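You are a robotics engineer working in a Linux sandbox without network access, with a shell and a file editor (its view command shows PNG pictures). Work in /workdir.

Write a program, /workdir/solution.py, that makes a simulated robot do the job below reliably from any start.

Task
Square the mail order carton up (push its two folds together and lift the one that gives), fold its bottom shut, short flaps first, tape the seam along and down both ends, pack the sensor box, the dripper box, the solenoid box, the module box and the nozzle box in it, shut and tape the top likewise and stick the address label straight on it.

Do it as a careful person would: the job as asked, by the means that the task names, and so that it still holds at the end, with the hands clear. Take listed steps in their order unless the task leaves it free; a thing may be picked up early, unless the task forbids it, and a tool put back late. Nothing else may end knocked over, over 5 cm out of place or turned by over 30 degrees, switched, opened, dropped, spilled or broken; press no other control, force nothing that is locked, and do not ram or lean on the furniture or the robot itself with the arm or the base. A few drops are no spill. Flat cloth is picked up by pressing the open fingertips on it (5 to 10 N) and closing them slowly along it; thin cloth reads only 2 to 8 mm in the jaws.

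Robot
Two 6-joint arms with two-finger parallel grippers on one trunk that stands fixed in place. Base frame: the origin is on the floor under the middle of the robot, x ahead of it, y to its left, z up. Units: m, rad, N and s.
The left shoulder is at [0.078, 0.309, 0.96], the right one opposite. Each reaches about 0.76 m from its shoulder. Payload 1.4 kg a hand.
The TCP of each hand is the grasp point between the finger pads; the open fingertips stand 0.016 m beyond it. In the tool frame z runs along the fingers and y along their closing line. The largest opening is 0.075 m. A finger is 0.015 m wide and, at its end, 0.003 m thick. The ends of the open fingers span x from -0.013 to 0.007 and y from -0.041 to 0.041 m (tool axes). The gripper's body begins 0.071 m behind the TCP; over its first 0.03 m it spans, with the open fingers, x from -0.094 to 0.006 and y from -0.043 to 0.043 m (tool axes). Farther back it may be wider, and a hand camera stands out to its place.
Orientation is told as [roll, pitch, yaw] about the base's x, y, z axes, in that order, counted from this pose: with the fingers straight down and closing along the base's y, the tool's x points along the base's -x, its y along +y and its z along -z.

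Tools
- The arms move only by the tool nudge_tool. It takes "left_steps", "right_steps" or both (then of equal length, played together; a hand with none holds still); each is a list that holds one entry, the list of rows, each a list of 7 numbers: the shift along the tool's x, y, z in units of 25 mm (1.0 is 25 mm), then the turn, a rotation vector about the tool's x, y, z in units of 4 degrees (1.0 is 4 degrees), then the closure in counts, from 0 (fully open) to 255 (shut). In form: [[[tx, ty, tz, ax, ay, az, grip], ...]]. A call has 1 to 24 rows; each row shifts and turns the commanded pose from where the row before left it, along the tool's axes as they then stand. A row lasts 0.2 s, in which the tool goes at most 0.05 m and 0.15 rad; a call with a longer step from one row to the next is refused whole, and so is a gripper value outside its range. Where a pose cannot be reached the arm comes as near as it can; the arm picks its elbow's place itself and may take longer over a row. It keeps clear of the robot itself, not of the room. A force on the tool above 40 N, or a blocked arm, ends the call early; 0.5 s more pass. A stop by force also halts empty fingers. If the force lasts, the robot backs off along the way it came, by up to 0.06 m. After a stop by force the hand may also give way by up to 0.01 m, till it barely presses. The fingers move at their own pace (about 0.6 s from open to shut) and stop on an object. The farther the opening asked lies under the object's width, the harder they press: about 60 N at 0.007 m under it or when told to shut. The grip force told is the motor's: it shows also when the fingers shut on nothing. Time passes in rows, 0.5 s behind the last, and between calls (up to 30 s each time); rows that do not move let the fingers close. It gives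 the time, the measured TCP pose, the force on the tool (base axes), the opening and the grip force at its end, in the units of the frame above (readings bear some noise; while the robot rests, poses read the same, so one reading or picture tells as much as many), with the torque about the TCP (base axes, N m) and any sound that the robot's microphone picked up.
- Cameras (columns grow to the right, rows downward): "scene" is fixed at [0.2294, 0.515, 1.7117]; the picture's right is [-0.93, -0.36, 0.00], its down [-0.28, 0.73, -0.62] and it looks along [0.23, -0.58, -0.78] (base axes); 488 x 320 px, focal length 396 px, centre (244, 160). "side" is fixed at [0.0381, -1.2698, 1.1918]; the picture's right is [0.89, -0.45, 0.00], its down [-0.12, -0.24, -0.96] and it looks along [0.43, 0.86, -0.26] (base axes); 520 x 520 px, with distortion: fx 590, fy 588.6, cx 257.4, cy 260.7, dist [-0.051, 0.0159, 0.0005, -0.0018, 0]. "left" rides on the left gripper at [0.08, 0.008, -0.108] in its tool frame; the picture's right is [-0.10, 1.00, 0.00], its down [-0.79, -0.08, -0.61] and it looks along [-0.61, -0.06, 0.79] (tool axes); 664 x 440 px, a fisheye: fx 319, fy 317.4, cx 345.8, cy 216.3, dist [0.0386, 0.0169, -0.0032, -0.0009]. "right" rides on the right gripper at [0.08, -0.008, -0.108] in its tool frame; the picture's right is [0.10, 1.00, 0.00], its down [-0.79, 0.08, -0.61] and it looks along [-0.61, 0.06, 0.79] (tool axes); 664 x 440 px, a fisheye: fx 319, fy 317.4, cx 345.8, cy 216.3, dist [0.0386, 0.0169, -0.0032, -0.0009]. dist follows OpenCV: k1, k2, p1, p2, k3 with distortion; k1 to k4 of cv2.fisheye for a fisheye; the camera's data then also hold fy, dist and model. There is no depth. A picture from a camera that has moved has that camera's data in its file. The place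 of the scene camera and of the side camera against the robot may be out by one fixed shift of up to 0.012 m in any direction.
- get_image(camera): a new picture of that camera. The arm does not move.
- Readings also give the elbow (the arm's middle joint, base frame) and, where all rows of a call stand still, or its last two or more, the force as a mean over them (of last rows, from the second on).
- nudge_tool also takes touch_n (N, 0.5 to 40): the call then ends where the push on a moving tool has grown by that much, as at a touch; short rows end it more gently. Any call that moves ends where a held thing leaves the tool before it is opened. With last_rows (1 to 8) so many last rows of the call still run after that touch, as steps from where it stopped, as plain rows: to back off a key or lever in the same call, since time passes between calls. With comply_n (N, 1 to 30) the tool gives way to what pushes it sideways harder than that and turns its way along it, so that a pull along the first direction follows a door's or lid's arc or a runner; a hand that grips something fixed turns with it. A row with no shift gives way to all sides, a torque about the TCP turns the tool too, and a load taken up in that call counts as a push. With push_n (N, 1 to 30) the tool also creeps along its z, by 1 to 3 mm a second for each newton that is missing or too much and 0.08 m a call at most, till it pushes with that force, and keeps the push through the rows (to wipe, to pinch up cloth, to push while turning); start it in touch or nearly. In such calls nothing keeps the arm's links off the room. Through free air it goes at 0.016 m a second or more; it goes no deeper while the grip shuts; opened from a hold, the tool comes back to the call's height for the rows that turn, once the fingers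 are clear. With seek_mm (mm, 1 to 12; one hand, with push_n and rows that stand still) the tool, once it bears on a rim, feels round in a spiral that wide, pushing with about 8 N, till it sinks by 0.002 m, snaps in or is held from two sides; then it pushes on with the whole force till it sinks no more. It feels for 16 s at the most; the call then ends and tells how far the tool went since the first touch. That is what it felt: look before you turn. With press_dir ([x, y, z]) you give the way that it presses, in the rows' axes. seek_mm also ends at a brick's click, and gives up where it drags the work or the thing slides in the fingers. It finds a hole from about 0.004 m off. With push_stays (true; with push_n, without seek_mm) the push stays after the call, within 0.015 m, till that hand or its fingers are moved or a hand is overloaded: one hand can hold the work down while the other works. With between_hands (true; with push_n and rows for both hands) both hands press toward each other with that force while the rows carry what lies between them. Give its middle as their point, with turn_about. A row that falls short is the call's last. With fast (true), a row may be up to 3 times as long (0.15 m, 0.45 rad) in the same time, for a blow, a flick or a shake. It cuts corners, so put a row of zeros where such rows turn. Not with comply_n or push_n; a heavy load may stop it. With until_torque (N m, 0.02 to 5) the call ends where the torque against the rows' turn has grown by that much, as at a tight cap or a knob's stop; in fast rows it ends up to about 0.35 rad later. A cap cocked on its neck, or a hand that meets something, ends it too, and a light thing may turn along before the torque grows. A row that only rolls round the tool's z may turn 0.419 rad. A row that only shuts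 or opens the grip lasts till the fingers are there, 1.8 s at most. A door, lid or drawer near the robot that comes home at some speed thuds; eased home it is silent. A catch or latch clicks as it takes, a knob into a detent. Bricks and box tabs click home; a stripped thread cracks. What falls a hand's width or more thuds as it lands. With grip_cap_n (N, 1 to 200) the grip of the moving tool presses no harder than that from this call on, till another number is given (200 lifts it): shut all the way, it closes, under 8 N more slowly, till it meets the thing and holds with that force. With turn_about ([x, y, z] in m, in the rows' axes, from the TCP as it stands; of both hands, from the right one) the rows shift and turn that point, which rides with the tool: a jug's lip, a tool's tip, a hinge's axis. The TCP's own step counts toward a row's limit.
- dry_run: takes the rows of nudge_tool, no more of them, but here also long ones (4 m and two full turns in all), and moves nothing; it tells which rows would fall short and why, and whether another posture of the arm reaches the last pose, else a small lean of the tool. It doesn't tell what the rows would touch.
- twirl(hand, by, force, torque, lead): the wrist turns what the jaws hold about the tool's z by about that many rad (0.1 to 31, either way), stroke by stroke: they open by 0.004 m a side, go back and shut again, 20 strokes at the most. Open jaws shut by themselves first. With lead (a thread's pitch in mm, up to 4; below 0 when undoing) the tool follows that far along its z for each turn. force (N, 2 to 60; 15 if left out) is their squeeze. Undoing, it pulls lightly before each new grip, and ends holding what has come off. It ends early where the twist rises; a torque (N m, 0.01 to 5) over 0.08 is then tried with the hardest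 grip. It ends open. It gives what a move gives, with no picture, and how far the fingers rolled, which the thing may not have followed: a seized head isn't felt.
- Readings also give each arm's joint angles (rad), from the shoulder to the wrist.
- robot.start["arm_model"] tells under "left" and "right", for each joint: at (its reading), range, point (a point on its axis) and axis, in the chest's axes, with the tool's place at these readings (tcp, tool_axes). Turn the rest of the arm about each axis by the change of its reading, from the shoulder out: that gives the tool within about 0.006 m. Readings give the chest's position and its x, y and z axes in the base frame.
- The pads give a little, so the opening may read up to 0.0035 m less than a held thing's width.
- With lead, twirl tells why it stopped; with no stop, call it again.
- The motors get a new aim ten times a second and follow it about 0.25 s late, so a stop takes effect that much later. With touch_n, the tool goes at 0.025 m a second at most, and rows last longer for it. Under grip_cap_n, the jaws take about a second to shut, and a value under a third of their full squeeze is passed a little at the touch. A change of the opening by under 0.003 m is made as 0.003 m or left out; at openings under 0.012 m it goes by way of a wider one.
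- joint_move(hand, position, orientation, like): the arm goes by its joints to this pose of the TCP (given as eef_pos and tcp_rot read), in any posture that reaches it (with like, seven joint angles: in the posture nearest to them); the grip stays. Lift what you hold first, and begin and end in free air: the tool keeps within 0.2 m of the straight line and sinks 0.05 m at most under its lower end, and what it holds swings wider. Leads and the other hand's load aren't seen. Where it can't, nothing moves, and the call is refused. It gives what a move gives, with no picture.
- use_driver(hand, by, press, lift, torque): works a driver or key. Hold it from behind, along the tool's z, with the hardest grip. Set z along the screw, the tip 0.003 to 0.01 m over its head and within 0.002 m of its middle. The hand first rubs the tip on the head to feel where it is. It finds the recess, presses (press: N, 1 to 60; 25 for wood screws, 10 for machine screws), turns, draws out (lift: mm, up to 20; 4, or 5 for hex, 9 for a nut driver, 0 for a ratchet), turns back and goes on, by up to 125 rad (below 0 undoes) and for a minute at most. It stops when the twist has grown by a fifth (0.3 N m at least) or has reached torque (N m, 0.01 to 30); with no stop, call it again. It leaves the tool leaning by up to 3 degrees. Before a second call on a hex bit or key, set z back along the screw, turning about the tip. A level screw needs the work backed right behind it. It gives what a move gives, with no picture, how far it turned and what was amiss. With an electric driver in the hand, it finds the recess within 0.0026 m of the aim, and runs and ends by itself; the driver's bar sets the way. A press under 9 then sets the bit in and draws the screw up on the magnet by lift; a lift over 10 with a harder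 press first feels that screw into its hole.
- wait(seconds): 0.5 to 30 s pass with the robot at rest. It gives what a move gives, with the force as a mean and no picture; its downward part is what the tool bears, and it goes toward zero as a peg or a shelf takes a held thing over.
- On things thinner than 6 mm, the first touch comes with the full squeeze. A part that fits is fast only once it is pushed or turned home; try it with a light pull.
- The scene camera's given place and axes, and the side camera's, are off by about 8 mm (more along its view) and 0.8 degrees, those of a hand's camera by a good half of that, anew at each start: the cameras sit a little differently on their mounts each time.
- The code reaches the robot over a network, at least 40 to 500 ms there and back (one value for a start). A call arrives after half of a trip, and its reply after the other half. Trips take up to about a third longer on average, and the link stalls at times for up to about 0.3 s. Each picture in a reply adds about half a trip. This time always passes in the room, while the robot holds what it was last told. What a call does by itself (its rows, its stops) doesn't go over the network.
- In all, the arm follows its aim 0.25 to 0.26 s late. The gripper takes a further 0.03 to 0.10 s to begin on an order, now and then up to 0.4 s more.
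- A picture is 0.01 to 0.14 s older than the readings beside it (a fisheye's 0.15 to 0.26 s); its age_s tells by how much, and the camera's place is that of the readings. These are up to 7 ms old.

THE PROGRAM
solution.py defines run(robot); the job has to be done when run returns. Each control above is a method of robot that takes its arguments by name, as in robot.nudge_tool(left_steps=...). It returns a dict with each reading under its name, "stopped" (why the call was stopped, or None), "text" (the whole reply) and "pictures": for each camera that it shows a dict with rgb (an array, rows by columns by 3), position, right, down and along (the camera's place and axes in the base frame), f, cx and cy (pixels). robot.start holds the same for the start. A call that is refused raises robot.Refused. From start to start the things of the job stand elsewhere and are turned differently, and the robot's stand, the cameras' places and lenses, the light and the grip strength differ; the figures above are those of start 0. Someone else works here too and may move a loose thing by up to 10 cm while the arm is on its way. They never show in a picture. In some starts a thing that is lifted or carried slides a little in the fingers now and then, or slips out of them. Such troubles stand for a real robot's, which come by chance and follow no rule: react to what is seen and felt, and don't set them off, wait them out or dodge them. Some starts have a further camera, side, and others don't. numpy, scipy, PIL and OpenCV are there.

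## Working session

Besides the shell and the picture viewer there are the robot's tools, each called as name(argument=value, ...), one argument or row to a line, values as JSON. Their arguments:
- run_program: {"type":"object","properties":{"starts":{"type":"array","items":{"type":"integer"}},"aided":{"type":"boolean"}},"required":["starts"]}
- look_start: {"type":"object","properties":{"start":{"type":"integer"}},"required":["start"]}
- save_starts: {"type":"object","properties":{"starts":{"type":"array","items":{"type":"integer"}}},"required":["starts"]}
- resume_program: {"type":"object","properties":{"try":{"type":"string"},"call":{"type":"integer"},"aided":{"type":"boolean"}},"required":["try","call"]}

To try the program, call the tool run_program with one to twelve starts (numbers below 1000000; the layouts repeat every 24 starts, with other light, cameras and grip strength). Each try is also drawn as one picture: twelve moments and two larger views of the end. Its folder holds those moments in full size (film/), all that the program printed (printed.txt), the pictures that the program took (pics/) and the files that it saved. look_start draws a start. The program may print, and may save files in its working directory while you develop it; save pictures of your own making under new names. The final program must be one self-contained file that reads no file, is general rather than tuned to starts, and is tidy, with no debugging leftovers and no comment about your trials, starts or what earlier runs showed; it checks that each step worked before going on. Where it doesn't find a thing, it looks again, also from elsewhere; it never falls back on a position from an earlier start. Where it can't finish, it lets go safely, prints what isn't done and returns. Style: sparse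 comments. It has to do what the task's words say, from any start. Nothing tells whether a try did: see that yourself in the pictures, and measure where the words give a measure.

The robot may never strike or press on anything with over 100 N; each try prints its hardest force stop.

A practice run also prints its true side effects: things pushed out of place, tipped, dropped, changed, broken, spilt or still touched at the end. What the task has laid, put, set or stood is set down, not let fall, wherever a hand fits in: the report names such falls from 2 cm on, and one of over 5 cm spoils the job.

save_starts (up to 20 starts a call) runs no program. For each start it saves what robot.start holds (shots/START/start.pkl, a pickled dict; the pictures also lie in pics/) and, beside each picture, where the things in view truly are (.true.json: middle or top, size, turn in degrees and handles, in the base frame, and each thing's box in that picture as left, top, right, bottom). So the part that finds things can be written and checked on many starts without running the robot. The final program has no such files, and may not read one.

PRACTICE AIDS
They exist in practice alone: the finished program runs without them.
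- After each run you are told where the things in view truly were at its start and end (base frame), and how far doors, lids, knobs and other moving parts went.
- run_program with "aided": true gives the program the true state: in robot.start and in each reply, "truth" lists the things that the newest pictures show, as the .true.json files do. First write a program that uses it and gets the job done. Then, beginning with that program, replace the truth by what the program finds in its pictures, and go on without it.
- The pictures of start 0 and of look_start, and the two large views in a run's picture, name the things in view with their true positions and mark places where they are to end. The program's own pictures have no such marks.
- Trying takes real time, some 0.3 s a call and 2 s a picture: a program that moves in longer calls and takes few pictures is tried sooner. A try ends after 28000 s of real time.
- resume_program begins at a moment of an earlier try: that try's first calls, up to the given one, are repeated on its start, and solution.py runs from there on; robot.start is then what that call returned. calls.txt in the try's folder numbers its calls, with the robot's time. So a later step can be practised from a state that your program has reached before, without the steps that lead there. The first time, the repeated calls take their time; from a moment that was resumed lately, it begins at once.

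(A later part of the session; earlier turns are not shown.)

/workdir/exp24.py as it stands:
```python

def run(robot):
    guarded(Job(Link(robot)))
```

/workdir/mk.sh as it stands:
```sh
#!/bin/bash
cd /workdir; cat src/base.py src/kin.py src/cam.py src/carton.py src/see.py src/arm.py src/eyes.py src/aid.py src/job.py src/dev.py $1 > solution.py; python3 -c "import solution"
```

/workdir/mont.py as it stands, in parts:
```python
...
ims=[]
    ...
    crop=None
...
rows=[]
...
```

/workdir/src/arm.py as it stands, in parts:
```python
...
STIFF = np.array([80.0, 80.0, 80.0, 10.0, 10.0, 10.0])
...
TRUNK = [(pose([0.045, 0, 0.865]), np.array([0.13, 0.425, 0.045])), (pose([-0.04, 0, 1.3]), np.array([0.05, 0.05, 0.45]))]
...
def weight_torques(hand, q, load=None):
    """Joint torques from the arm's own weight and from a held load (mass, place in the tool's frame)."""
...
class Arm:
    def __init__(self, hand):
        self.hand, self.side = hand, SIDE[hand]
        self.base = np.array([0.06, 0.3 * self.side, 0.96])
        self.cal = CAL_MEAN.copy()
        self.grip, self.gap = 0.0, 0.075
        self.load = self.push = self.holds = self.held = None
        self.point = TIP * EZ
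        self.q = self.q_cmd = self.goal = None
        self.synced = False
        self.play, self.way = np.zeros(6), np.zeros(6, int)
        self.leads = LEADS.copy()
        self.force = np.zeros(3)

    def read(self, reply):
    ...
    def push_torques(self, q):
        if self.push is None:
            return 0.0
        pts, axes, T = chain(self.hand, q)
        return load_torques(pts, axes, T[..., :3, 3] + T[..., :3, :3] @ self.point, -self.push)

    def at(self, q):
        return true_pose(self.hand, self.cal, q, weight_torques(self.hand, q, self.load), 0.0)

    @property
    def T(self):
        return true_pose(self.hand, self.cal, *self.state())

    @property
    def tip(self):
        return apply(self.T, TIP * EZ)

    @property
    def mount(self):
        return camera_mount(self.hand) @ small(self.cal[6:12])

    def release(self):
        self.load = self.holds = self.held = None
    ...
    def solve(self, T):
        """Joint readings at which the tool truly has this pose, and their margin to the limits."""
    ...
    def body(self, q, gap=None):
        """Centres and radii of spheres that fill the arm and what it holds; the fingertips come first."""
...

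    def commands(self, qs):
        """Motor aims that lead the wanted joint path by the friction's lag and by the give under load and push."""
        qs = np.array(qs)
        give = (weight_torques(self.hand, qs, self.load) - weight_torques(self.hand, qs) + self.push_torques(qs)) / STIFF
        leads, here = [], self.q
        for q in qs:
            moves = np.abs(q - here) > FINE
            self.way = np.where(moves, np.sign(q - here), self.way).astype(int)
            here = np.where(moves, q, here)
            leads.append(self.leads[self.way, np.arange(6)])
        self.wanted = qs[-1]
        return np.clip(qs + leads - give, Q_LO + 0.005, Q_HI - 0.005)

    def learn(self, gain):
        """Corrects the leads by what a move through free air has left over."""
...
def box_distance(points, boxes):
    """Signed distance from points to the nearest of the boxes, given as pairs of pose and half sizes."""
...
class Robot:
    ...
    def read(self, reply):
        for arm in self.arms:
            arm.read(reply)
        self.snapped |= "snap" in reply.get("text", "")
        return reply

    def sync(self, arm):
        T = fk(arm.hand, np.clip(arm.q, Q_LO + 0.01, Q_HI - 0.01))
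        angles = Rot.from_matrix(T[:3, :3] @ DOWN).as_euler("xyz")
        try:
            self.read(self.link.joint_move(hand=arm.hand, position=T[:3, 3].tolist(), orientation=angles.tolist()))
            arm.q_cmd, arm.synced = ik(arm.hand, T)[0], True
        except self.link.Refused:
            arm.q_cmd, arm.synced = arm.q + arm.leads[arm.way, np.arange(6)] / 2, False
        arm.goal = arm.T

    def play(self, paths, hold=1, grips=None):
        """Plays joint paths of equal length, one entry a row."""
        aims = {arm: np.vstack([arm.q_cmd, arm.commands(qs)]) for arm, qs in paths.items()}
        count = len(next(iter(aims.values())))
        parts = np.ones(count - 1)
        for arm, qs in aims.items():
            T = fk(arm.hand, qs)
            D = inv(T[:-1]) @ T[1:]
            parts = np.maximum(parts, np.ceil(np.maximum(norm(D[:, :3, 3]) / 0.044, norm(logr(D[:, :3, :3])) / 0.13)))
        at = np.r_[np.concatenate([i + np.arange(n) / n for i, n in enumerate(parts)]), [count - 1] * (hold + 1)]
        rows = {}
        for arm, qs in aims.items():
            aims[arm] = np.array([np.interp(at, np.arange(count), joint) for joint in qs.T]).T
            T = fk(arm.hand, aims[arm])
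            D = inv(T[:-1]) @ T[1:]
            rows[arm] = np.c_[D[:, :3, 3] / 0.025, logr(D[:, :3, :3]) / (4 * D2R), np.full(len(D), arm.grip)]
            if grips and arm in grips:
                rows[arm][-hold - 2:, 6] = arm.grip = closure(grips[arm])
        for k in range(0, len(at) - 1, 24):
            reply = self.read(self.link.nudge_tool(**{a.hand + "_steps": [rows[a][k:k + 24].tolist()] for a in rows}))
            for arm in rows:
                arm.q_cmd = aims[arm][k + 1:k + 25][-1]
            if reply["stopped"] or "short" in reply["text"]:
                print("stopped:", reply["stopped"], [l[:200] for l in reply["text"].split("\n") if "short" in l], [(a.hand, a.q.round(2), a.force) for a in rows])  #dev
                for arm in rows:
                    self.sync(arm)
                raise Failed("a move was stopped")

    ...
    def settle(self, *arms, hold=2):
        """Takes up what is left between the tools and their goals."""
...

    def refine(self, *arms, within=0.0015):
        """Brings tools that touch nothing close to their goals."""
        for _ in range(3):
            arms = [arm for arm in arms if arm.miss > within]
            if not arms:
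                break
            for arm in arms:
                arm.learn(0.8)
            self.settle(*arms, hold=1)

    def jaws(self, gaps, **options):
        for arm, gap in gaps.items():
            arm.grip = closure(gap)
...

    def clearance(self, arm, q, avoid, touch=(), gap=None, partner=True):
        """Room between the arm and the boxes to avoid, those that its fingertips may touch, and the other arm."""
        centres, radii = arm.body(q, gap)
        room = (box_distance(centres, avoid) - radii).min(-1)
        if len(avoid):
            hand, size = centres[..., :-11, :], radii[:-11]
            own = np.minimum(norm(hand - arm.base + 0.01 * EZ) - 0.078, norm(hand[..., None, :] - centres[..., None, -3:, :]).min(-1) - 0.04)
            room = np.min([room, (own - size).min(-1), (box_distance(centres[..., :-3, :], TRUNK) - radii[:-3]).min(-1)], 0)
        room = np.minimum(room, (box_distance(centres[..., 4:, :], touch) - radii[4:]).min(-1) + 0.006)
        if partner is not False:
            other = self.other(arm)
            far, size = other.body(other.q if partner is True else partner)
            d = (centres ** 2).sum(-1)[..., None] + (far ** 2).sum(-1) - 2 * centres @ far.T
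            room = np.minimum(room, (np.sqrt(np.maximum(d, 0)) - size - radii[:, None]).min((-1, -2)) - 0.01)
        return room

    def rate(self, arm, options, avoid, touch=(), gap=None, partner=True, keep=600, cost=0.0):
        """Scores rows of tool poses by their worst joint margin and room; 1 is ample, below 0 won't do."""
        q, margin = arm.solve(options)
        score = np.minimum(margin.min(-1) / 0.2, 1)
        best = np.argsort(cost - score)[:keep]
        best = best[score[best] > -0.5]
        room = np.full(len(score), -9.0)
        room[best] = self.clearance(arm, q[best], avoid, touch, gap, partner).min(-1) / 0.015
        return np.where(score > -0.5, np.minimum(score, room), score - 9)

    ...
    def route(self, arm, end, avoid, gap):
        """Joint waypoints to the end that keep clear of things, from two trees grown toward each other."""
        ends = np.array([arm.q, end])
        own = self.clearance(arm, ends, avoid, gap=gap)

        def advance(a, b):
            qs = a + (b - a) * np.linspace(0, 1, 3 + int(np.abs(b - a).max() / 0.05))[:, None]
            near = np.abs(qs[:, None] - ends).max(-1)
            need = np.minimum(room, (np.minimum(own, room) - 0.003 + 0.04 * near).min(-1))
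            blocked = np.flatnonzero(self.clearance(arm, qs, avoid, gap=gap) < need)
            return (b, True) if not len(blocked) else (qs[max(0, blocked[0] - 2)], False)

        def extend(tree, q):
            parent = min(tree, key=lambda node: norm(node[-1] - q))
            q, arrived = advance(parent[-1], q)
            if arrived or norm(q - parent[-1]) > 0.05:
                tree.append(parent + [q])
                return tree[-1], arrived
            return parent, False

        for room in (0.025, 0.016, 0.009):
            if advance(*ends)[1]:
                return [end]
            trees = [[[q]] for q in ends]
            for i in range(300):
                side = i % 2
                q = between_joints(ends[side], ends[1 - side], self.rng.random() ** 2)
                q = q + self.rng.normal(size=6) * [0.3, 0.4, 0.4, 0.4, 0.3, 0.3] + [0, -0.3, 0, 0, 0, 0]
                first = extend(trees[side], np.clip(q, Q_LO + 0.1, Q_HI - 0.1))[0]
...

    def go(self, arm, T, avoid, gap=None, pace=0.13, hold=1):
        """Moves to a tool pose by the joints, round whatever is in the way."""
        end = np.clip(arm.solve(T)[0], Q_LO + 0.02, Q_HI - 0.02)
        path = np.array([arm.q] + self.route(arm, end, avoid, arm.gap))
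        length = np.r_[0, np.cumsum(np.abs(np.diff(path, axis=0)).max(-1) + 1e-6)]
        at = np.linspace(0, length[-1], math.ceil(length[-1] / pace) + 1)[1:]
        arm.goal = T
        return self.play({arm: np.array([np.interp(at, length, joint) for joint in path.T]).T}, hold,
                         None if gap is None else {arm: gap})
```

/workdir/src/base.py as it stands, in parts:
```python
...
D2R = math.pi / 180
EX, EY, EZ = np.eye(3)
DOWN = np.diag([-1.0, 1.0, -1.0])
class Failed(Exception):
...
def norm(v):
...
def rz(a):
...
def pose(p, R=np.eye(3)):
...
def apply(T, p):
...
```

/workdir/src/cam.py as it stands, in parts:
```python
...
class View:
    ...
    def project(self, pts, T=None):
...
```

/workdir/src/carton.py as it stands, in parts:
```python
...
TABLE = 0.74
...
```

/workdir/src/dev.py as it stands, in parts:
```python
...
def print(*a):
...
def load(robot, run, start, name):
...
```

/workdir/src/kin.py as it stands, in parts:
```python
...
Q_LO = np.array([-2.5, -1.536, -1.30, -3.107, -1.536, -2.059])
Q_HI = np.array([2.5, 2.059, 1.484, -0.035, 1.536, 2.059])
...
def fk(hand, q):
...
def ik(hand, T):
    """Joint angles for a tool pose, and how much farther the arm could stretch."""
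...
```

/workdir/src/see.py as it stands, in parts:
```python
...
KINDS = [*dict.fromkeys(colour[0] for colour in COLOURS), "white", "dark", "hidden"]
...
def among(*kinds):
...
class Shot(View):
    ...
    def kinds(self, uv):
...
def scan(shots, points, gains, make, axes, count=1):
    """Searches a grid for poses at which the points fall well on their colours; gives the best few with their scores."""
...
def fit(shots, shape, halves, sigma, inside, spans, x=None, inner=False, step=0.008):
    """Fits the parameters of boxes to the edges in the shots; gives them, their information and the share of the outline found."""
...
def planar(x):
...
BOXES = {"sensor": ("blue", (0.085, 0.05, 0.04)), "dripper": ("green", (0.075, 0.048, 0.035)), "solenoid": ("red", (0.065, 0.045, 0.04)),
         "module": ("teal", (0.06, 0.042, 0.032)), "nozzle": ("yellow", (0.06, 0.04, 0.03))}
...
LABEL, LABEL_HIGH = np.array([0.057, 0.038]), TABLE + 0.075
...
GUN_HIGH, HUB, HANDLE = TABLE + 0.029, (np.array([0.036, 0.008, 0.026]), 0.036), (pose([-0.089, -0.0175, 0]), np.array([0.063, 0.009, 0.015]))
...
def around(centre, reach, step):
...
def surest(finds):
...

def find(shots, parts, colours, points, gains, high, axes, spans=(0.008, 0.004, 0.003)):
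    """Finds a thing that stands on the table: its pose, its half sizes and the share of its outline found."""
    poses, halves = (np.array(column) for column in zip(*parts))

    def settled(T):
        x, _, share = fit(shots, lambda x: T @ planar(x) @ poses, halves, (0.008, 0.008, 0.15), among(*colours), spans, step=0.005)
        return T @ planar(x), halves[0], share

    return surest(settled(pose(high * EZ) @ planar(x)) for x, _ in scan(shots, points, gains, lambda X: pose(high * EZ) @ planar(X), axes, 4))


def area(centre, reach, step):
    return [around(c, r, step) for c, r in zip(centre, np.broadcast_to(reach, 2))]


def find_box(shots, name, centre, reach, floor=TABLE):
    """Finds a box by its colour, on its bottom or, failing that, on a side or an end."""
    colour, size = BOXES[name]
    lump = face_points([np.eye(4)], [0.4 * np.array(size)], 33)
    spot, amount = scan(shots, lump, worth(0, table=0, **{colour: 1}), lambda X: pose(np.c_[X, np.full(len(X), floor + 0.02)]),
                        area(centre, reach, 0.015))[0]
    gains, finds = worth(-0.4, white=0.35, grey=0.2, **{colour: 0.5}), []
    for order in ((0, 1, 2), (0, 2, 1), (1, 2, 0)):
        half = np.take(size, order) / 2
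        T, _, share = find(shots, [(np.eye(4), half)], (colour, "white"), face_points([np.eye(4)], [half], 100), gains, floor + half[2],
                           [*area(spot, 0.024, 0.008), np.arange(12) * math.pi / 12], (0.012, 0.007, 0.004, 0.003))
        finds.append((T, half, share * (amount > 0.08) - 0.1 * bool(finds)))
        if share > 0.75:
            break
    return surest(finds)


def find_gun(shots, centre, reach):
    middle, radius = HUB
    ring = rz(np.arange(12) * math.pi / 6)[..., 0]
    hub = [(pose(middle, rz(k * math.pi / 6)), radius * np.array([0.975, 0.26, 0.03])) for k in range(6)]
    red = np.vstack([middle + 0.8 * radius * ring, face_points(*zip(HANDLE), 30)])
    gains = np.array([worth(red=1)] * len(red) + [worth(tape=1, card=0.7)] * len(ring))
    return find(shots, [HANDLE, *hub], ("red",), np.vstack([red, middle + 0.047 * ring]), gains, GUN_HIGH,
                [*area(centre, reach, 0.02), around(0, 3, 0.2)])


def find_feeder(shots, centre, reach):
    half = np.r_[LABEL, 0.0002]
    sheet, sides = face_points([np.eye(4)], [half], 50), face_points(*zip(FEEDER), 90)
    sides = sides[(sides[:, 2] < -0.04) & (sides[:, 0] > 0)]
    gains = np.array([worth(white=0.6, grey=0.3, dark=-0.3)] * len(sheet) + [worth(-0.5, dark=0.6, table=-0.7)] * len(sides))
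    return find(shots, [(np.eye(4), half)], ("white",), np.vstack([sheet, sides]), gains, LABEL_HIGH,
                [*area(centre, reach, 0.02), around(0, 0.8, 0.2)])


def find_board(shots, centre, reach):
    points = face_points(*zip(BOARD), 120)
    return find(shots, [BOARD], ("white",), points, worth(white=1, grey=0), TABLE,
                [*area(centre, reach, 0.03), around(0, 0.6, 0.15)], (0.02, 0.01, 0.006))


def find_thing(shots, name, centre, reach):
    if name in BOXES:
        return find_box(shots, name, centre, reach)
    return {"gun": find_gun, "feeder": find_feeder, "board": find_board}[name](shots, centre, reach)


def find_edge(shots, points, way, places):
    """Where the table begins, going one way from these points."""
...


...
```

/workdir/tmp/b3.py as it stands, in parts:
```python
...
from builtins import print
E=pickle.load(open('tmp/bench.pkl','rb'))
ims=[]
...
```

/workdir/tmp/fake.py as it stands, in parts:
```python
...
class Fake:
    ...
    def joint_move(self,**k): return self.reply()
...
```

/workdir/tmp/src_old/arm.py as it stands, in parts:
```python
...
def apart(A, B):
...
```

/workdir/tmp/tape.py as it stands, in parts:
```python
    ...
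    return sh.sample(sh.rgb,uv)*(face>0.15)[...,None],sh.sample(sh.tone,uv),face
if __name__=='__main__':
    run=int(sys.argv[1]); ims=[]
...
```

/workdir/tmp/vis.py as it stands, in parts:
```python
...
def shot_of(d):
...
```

View /workdir/tmp/o.png

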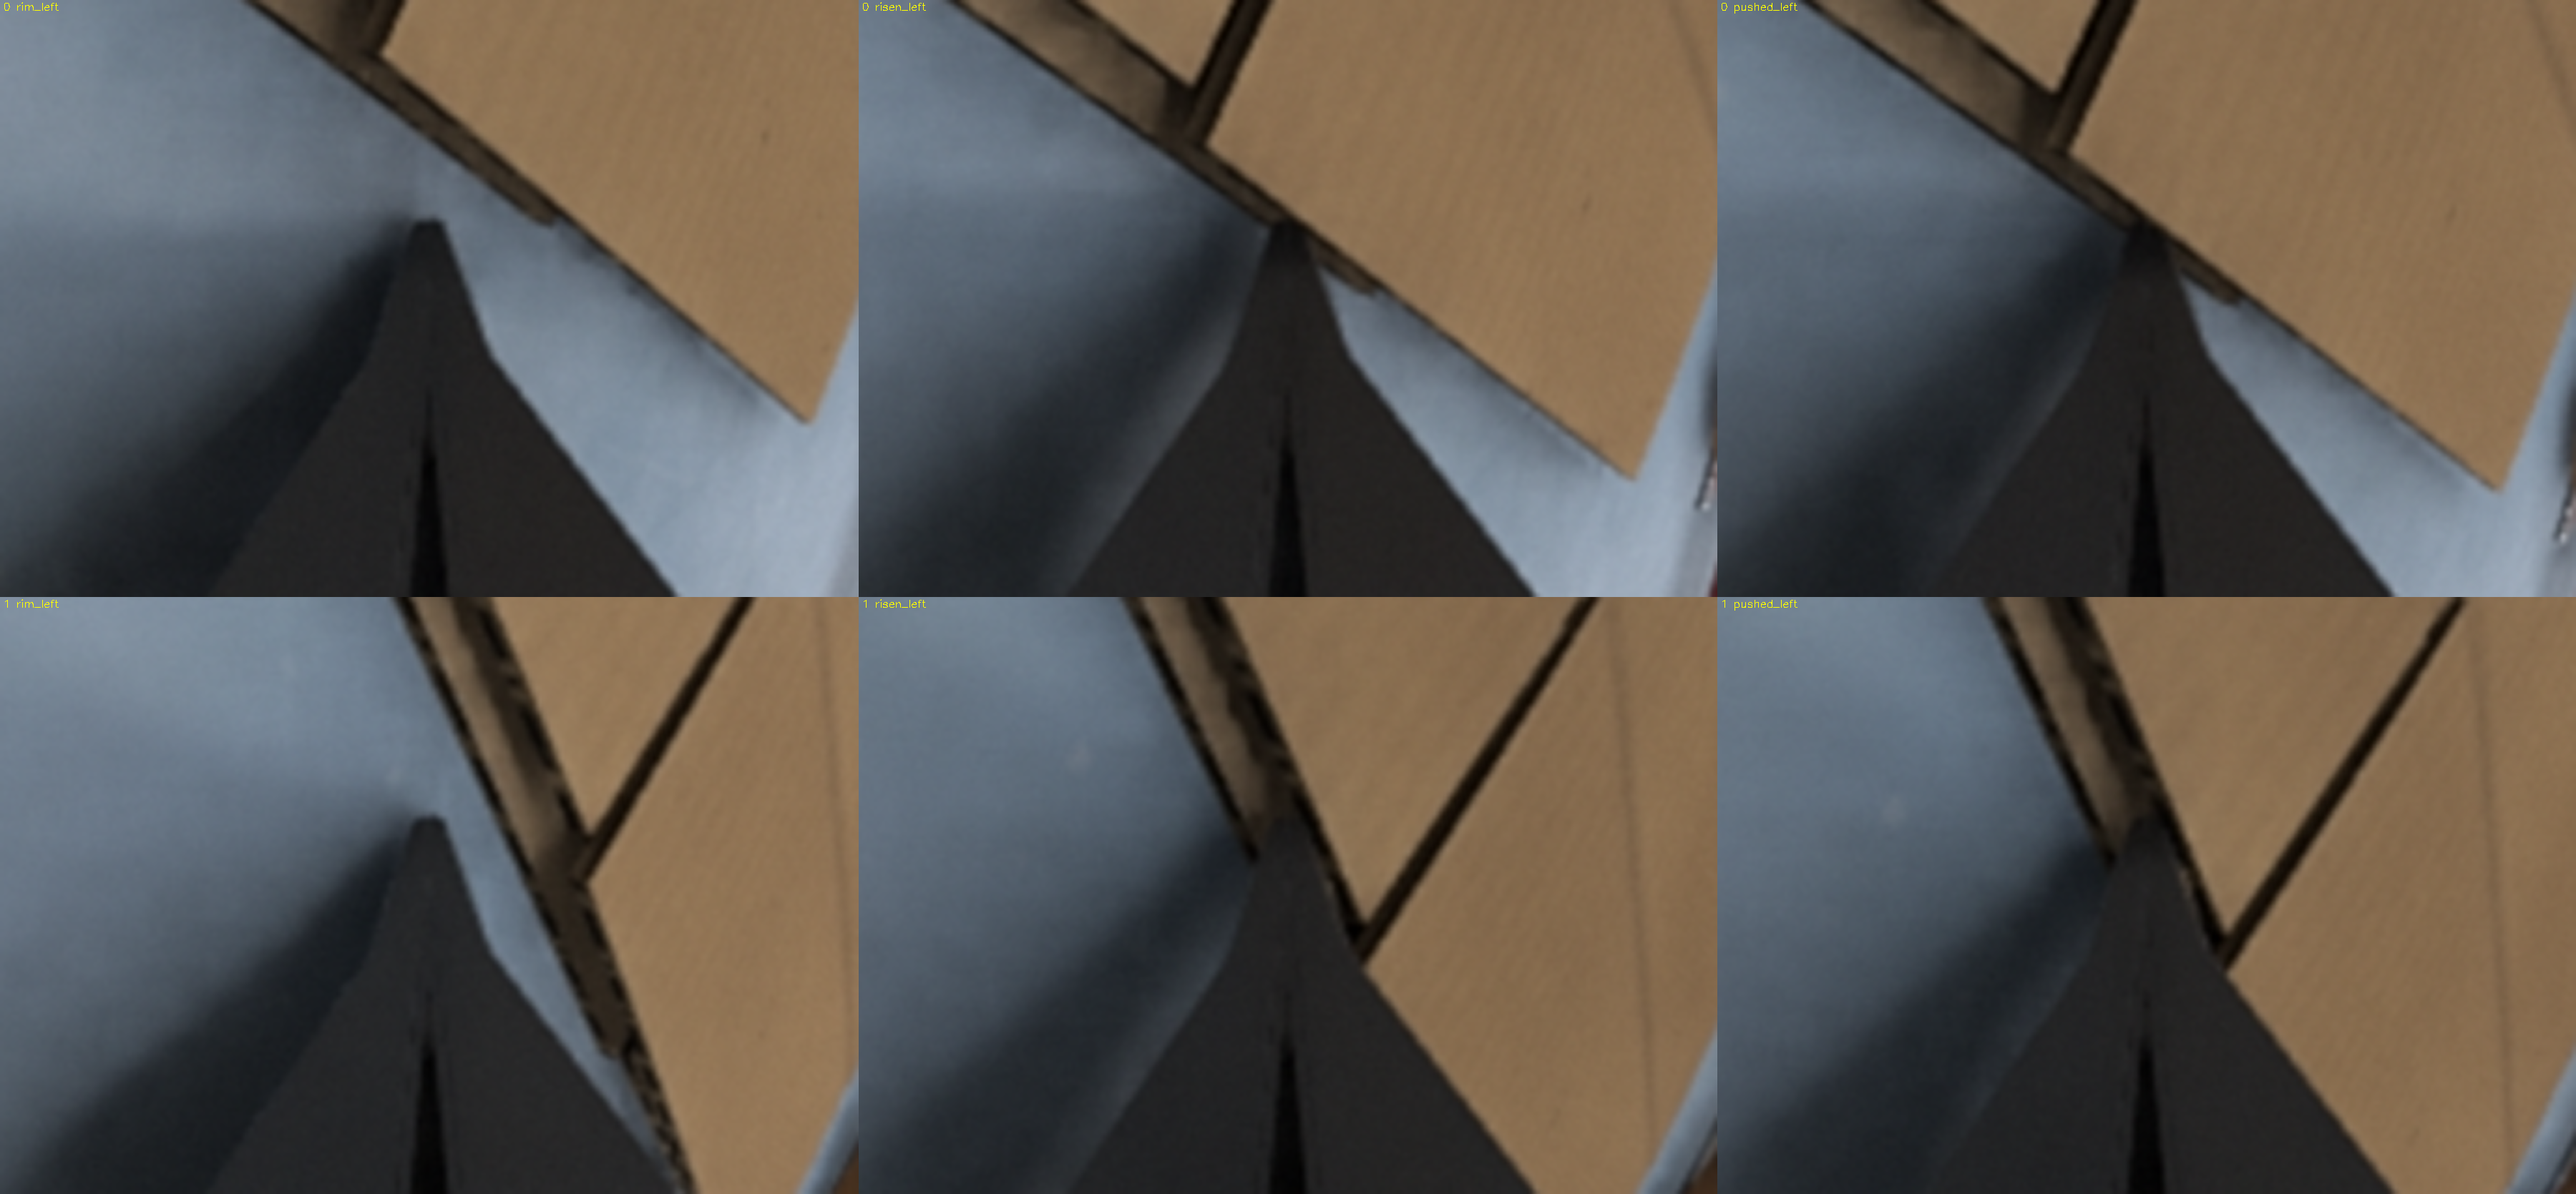

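```bash
cd /workdir; cp -r src tmp/src_ctx10; python3 - <<'E'
def sub(f,old,new,n=1):
    s=open(f).read(); assert s.count(old)>=1,(f,old); assert n==0 or s.count(old)==n,(f,old,s.count(old)); open(f,'w').write(s.replace(old,new))
def cut(f,a,b,new):
    s=open(f).read(); i=s.index(a); j=s.index(b,i+1); open(f,'w').write(s[:i]+new+s[j:])
A='src/arm.py'
sub(A,"        self.q = self.q_cmd = self.goal = None\n","        self.q = self.q_cmd = self.wanted = self.goal = None\n")
sub(A,'''    @property
    def miss(self):''','''    @property
    def astray(self):
        return bool(np.any(np.array(apart(fk(self.hand, self.wanted), fk(self.hand, self.q))) > [0.017, 0.06]))

    @property
    def miss(self):''')
cut(A,"    def sync(self, arm):","    def play(",'''    def sync(self, arm):
        """Sets the motors' aim to where the arm is."""
        arm.push, arm.wanted = None, np.clip(arm.q, Q_LO + 0.01, Q_HI - 0.01)
        T = fk(arm.hand, arm.wanted - arm.sag(arm.wanted))
        angles = Rot.from_matrix(T[:3, :3] @ DOWN).as_euler("xyz")
        try:
            self.read(self.link.joint_move(hand=arm.hand, position=T[:3, 3].tolist(), orientation=angles.tolist()))
            arm.q_cmd, arm.synced = ik(arm.hand, T)[0], True
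        except self.link.Refused as e:
            print('   sync refused', e)  #dev
            arm.q_cmd, arm.synced = arm.q, False
        arm.goal = arm.T

''')
sub(A,"        except self.link.Refused as e:\n            print('   sync refused', e)  #dev\n","        except self.link.Refused:\n            print('   sync refused')  #dev\n")
sub(A,'''    def commands(self, qs):''','''    def sag(self, q):
        return (weight_torques(self.hand, q, self.load) - weight_torques(self.hand, q) + self.push_torques(q)) / STIFF

    def commands(self, qs):''')
sub(A,"        give = (weight_torques(self.hand, qs, self.load) - weight_torques(self.hand, qs) + self.push_torques(qs)) / STIFF\n","")
sub(A,"qs + leads - give,","qs + leads - self.sag(qs),")
sub(A,'''                for arm in rows:
                    self.sync(arm)
                raise''','''                for arm in self.arms:
                    self.sync(arm)
                raise''')
sub(A,'''            for arm in arms:
                arm.learn(0.8)
''','''            for arm in arms:
                if arm.astray:
                    self.realign(arm)
                else:
                    arm.learn(0.8)
''')
sub(A,'''    def refine(self,''','''    def realign(self, arm):
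        """Clears what the motors' aim has strayed by."""
        print('   astray', self.link.n, arm.hand, np.round(apart(fk(arm.hand, arm.wanted), fk(arm.hand, arm.q)), 3), arm.wanted - arm.q, arm.force)  #dev
        goal = arm.goal
        self.sync(arm)
        arm.goal = goal

    def refine(self,''')
cut(A,"    def clearance(self","    def rate(",'''    def rooms(self, arm, q, avoid, touch=(), gap=None, partner=True):
        """Room between each sphere of the arm and the boxes to avoid, those that its fingertips may touch, and the other arm."""
        centres, radii = arm.body(q, gap)
        far = box_distance(centres, avoid)
        if len(avoid):
            hand = centres[..., :-11, :]
            own = np.minimum(norm(hand - arm.base + 0.01 * EZ) - 0.078, norm(hand[..., None, :] - centres[..., None, -3:, :]).min(-1) - 0.04)
            far[..., :-11] = np.minimum(far[..., :-11], own)
            far[..., :-3] = np.minimum(far[..., :-3], box_distance(centres[..., :-3, :], TRUNK))
        far[..., 4:] = np.minimum(far[..., 4:], box_distance(centres[..., 4:, :], touch) + 0.006)
        if partner is not False:
            other = self.other(arm)
            spots, size = other.body(other.q if partner is True else partner)
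            d = (centres ** 2).sum(-1)[..., None] + (spots ** 2).sum(-1) - 2 * centres @ spots.T
            far = np.minimum(far, (np.sqrt(np.maximum(d, 0)) - size).min(-1) - 0.01)
        return far - radii

    def clearance(self, arm, q, avoid, touch=(), gap=None, partner=True):
        return self.rooms(arm, q, avoid, touch, gap, partner).min(-1)

''')
cut(A,"        own = self.clearance(arm, ends, avoid, gap=gap)","        def extend(",'''        own = self.rooms(arm, ends, avoid, gap=gap)
        if own[1].min() < -0.008:
            raise Failed("the %s arm's place is taken" % arm.hand)

        def advance(a, b):
            qs = a + (b - a) * np.linspace(0, 1, 3 + int(np.abs(b - a).max() / 0.05))[:, None]
            near = np.abs(qs[:, None] - ends).max(-1)[..., None]
            need = np.minimum(room, (np.minimum(own, room) - 0.003 + 0.05 * near).min(1))
            blocked = np.flatnonzero(np.any(self.rooms(arm, qs, avoid, gap=gap) < need, 1))
            return (b, True) if not len(blocked) else (qs[max(0, blocked[0] - 2)], False)

''')
sub(A,"for room in (0.025, 0.016, 0.009):","for room in (0.025, 0.016, 0.009, 0.003):")
s=open(A).read(); s=s[:s.index("    def go(self")]+'''    def go(self, arm, T, avoid, gap=None, hold=1):
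        """Moves to a tool pose by the joints, round whatever is in the way, the slower the nearer."""
        if arm.astray:
            self.realign(arm)
        end = np.clip(arm.solve(T)[0], Q_LO + 0.02, Q_HI - 0.02)
        corners = np.array([arm.q] + self.route(arm, end, avoid, arm.gap))
        path = np.vstack([*(np.linspace(a, b, 1 + int(norm(b - a) / 0.04), endpoint=False) for a, b in zip(corners, corners[1:])), end])
        pace = np.clip(0.04 + 2.2 * self.clearance(arm, path[1:], avoid), 0.06, 0.14)
        rows = np.r_[0, np.cumsum(np.abs(np.diff(path, axis=0)).max(-1) / pace + 1e-6)]
        at = np.linspace(0, rows[-1], math.ceil(rows[-1]) + 1)[1:]
        arm.goal = T
        self.play({arm: np.array([np.interp(at, rows, joint) for joint in path.T]).T}, hold, None if gap is None else {arm: gap})
        if arm.astray:
            self.realign(arm)
            self.settle(arm)
'''
open(A,'w').write(s)

S='src/see.py'
cut(S,"def find(shots, parts","def area(",'''def find(shots, parts, colours, points, gains, high, axes, guess, spans=(0.008, 0.004, 0.003)):
    """Finds a thing that stands on the table: its pose, its half sizes and how sure that is.

    Away from where it is expected, a find counts only as far as one picture shows the whole thing from near by.
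    """
    poses, halves = (np.array(column) for column in zip(*parts))

    def settled(T):
        x, _, share = fit(shots, lambda x: T @ planar(x) @ poses, halves, (0.008, 0.008, 0.15), among(*colours), spans, step=0.005)
        T = T @ planar(x)
        if guess is not None and np.all(np.array(apart(T, guess)) < [0.015, 0.15]):
            return T, halves[0], 1.2 * share
        sight = max(np.mean(shot.kinds(shot.project(apply(T, points))) != KINDS.index("hidden"))
                    * min(1, shot.f[0] / norm(T[:3, 3] - shot.T[:3, 3]) / 600) ** 0.5 for shot in shots)
        return T, halves[0], share * min(1, sight / 0.85) ** 2

    starts = [pose(high * EZ) @ planar(x) for x, _ in scan(shots, points, gains, lambda X: pose(high * EZ) @ planar(X), axes, 4)]
    return surest(settled(T) for T in starts + ([] if guess is None or abs(guess[2, 3] - high) > 0.001 else [guess]))


''')
sub(S,"def find_box(shots, name, centre, reach, floor=TABLE):","def find_box(shots, name, centre, reach, guess=None, floor=TABLE):")
sub(S,"[*area(spot, 0.024, 0.008), np.arange(12) * math.pi / 12], (0.012","[*area(spot, 0.04, 0.008), np.arange(12) * math.pi / 12], guess, (0.012")
sub(S,"def find_gun(shots, centre, reach):","def find_gun(shots, centre, reach, guess=None):")
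sub(S,"around(0, 3, 0.2)])","around(0, 3, 0.2)], guess)")
sub(S,"def find_feeder(shots, centre, reach):","def find_feeder(shots, centre, reach, guess=None):")
sub(S,"around(0, 0.8, 0.2)])","around(0, 1.2, 0.2)], guess)")
sub(S,"def find_board(shots, centre, reach):","def find_board(shots, centre, reach, guess=None):")
sub(S,"around(0, 0.6, 0.15)], (0.02","around(0, 0.6, 0.15)], guess, (0.02")
cut(S,"def find_thing(","def find_edge(",'''def find_thing(shots, name, *where):
    if name in BOXES:
        return find_box(shots, name, *where)
    return {"gun": find_gun, "feeder": find_feeder, "board": find_board}[name](shots, *where)


''')
E
cat > tmp/b2.py <<'E'
import sys; sys.path.insert(0,'/workdir/tmp')
from vis import *
from builtins import print
from multiprocessing import Pool
E=pickle.load(open('tmp/bench.pkl','rb'))
def one(a):
    i,g=a; s,n,how,name,D,Q,t=E[i]; shots=[shot_of(d) for d in D]
    high=GUN_HIGH if name=='gun' else LABEL_HIGH if name=='feeder' else TABLE+BOXES[name][1][2]/2
    guess=pose([*Q[:2,3],high],rz(math.atan2(Q[1,0],Q[0,0])))@planar([[0.004,-0.003,0.04],[0.04,0.03,0.3]][g])
    T,half,share=find_thing(shots,name,guess[:2,3],0.12,guess)
    if name in BOXES and T[:3,0]@Q[:3,0]<0: T=T@pose(np.zeros(3),rz(math.pi))
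    d,a=apart(T,Q); near=min(norm(sh.T[:3,3]-Q[:3,3]) for sh in shots)
    return i,g,n,how,name,share,d*1e3,a/D2R,near
if __name__=='__main__':
    R=Pool(2).map(one,[(i,g) for i,e in enumerate(E) for g in (0,1) if len(sys.argv)<2 or e[3] in sys.argv]); pickle.dump(R,open('tmp/b2.pkl','wb'))
    for g,how in itertools.product((0,1),('glance','seek')):
        r=[x for x in R if x[3]==how and x[1]==g]; ok=[x for x in r if x[6]<9 and x[7]<8]; bad=[x for x in r if x not in ok]
        print(('still','moved')[g],how,len(r),'ok',len(ok),'low',[(x[0],round(x[5],2)) for x in ok if x[5]<0.45] if how=='glance' else sum(x[5]<0.55 for x in ok),'| bad:',' '.join('#%d%s:%.2f/%.0f/%.0f@%.2f'%(x[0],x[4][:3],*x[5:]) for x in sorted(bad,key=lambda x:-x[5])[:8]).replace('0.','.'))
E
./mk.sh exp24.py; time python3 tmp/b2.py | sed 's/np.float64//g'
```

```text
still glance 63 ok 62 low [] | bad: #195gun:.77/10/2@.24
still seek 213 ok 198 low 9 | bad: #176sol:.92/10/3@.50 #185sol:.85/9/1@.50 #59mod:.84/10/6@.39 #178noz:.83/10/7@.36 #64mod:.81/10/0@.39 #217noz:.65/10/3@.38 #273noz:.48/10/4@.23 #164sol:.00/246/35@.53
moved glance 63 ok 58 low [(134, (0.43)), (158, (0.45)), (212, (0.38)), (227, (0.4)), (228, (0.3)), (229, (0.31)), (259, (0.38))] | bad: #195gun:.64/10/2@.24 #23sol:.53/25/77@.16 #65gun:.52/16/5@.25 #28sen:.50/6/11@.17 #204sen:.23/51/45@.17
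moved seek 213 ok 188 low 40 | bad: #178noz:.60/12/8@.36 #176sol:.57/10/3@.50 #207dri:.54/7/10@.44 #217noz:.54/10/4@.38 #59mod:.52/8/13@.39 #64mod:.49/14/90@.39 #49dri:.45/16/6@.27 #193mod:.43/6/71@.26
real	0m48.648s
user	1m25.735s
sys	0m2.969s
```

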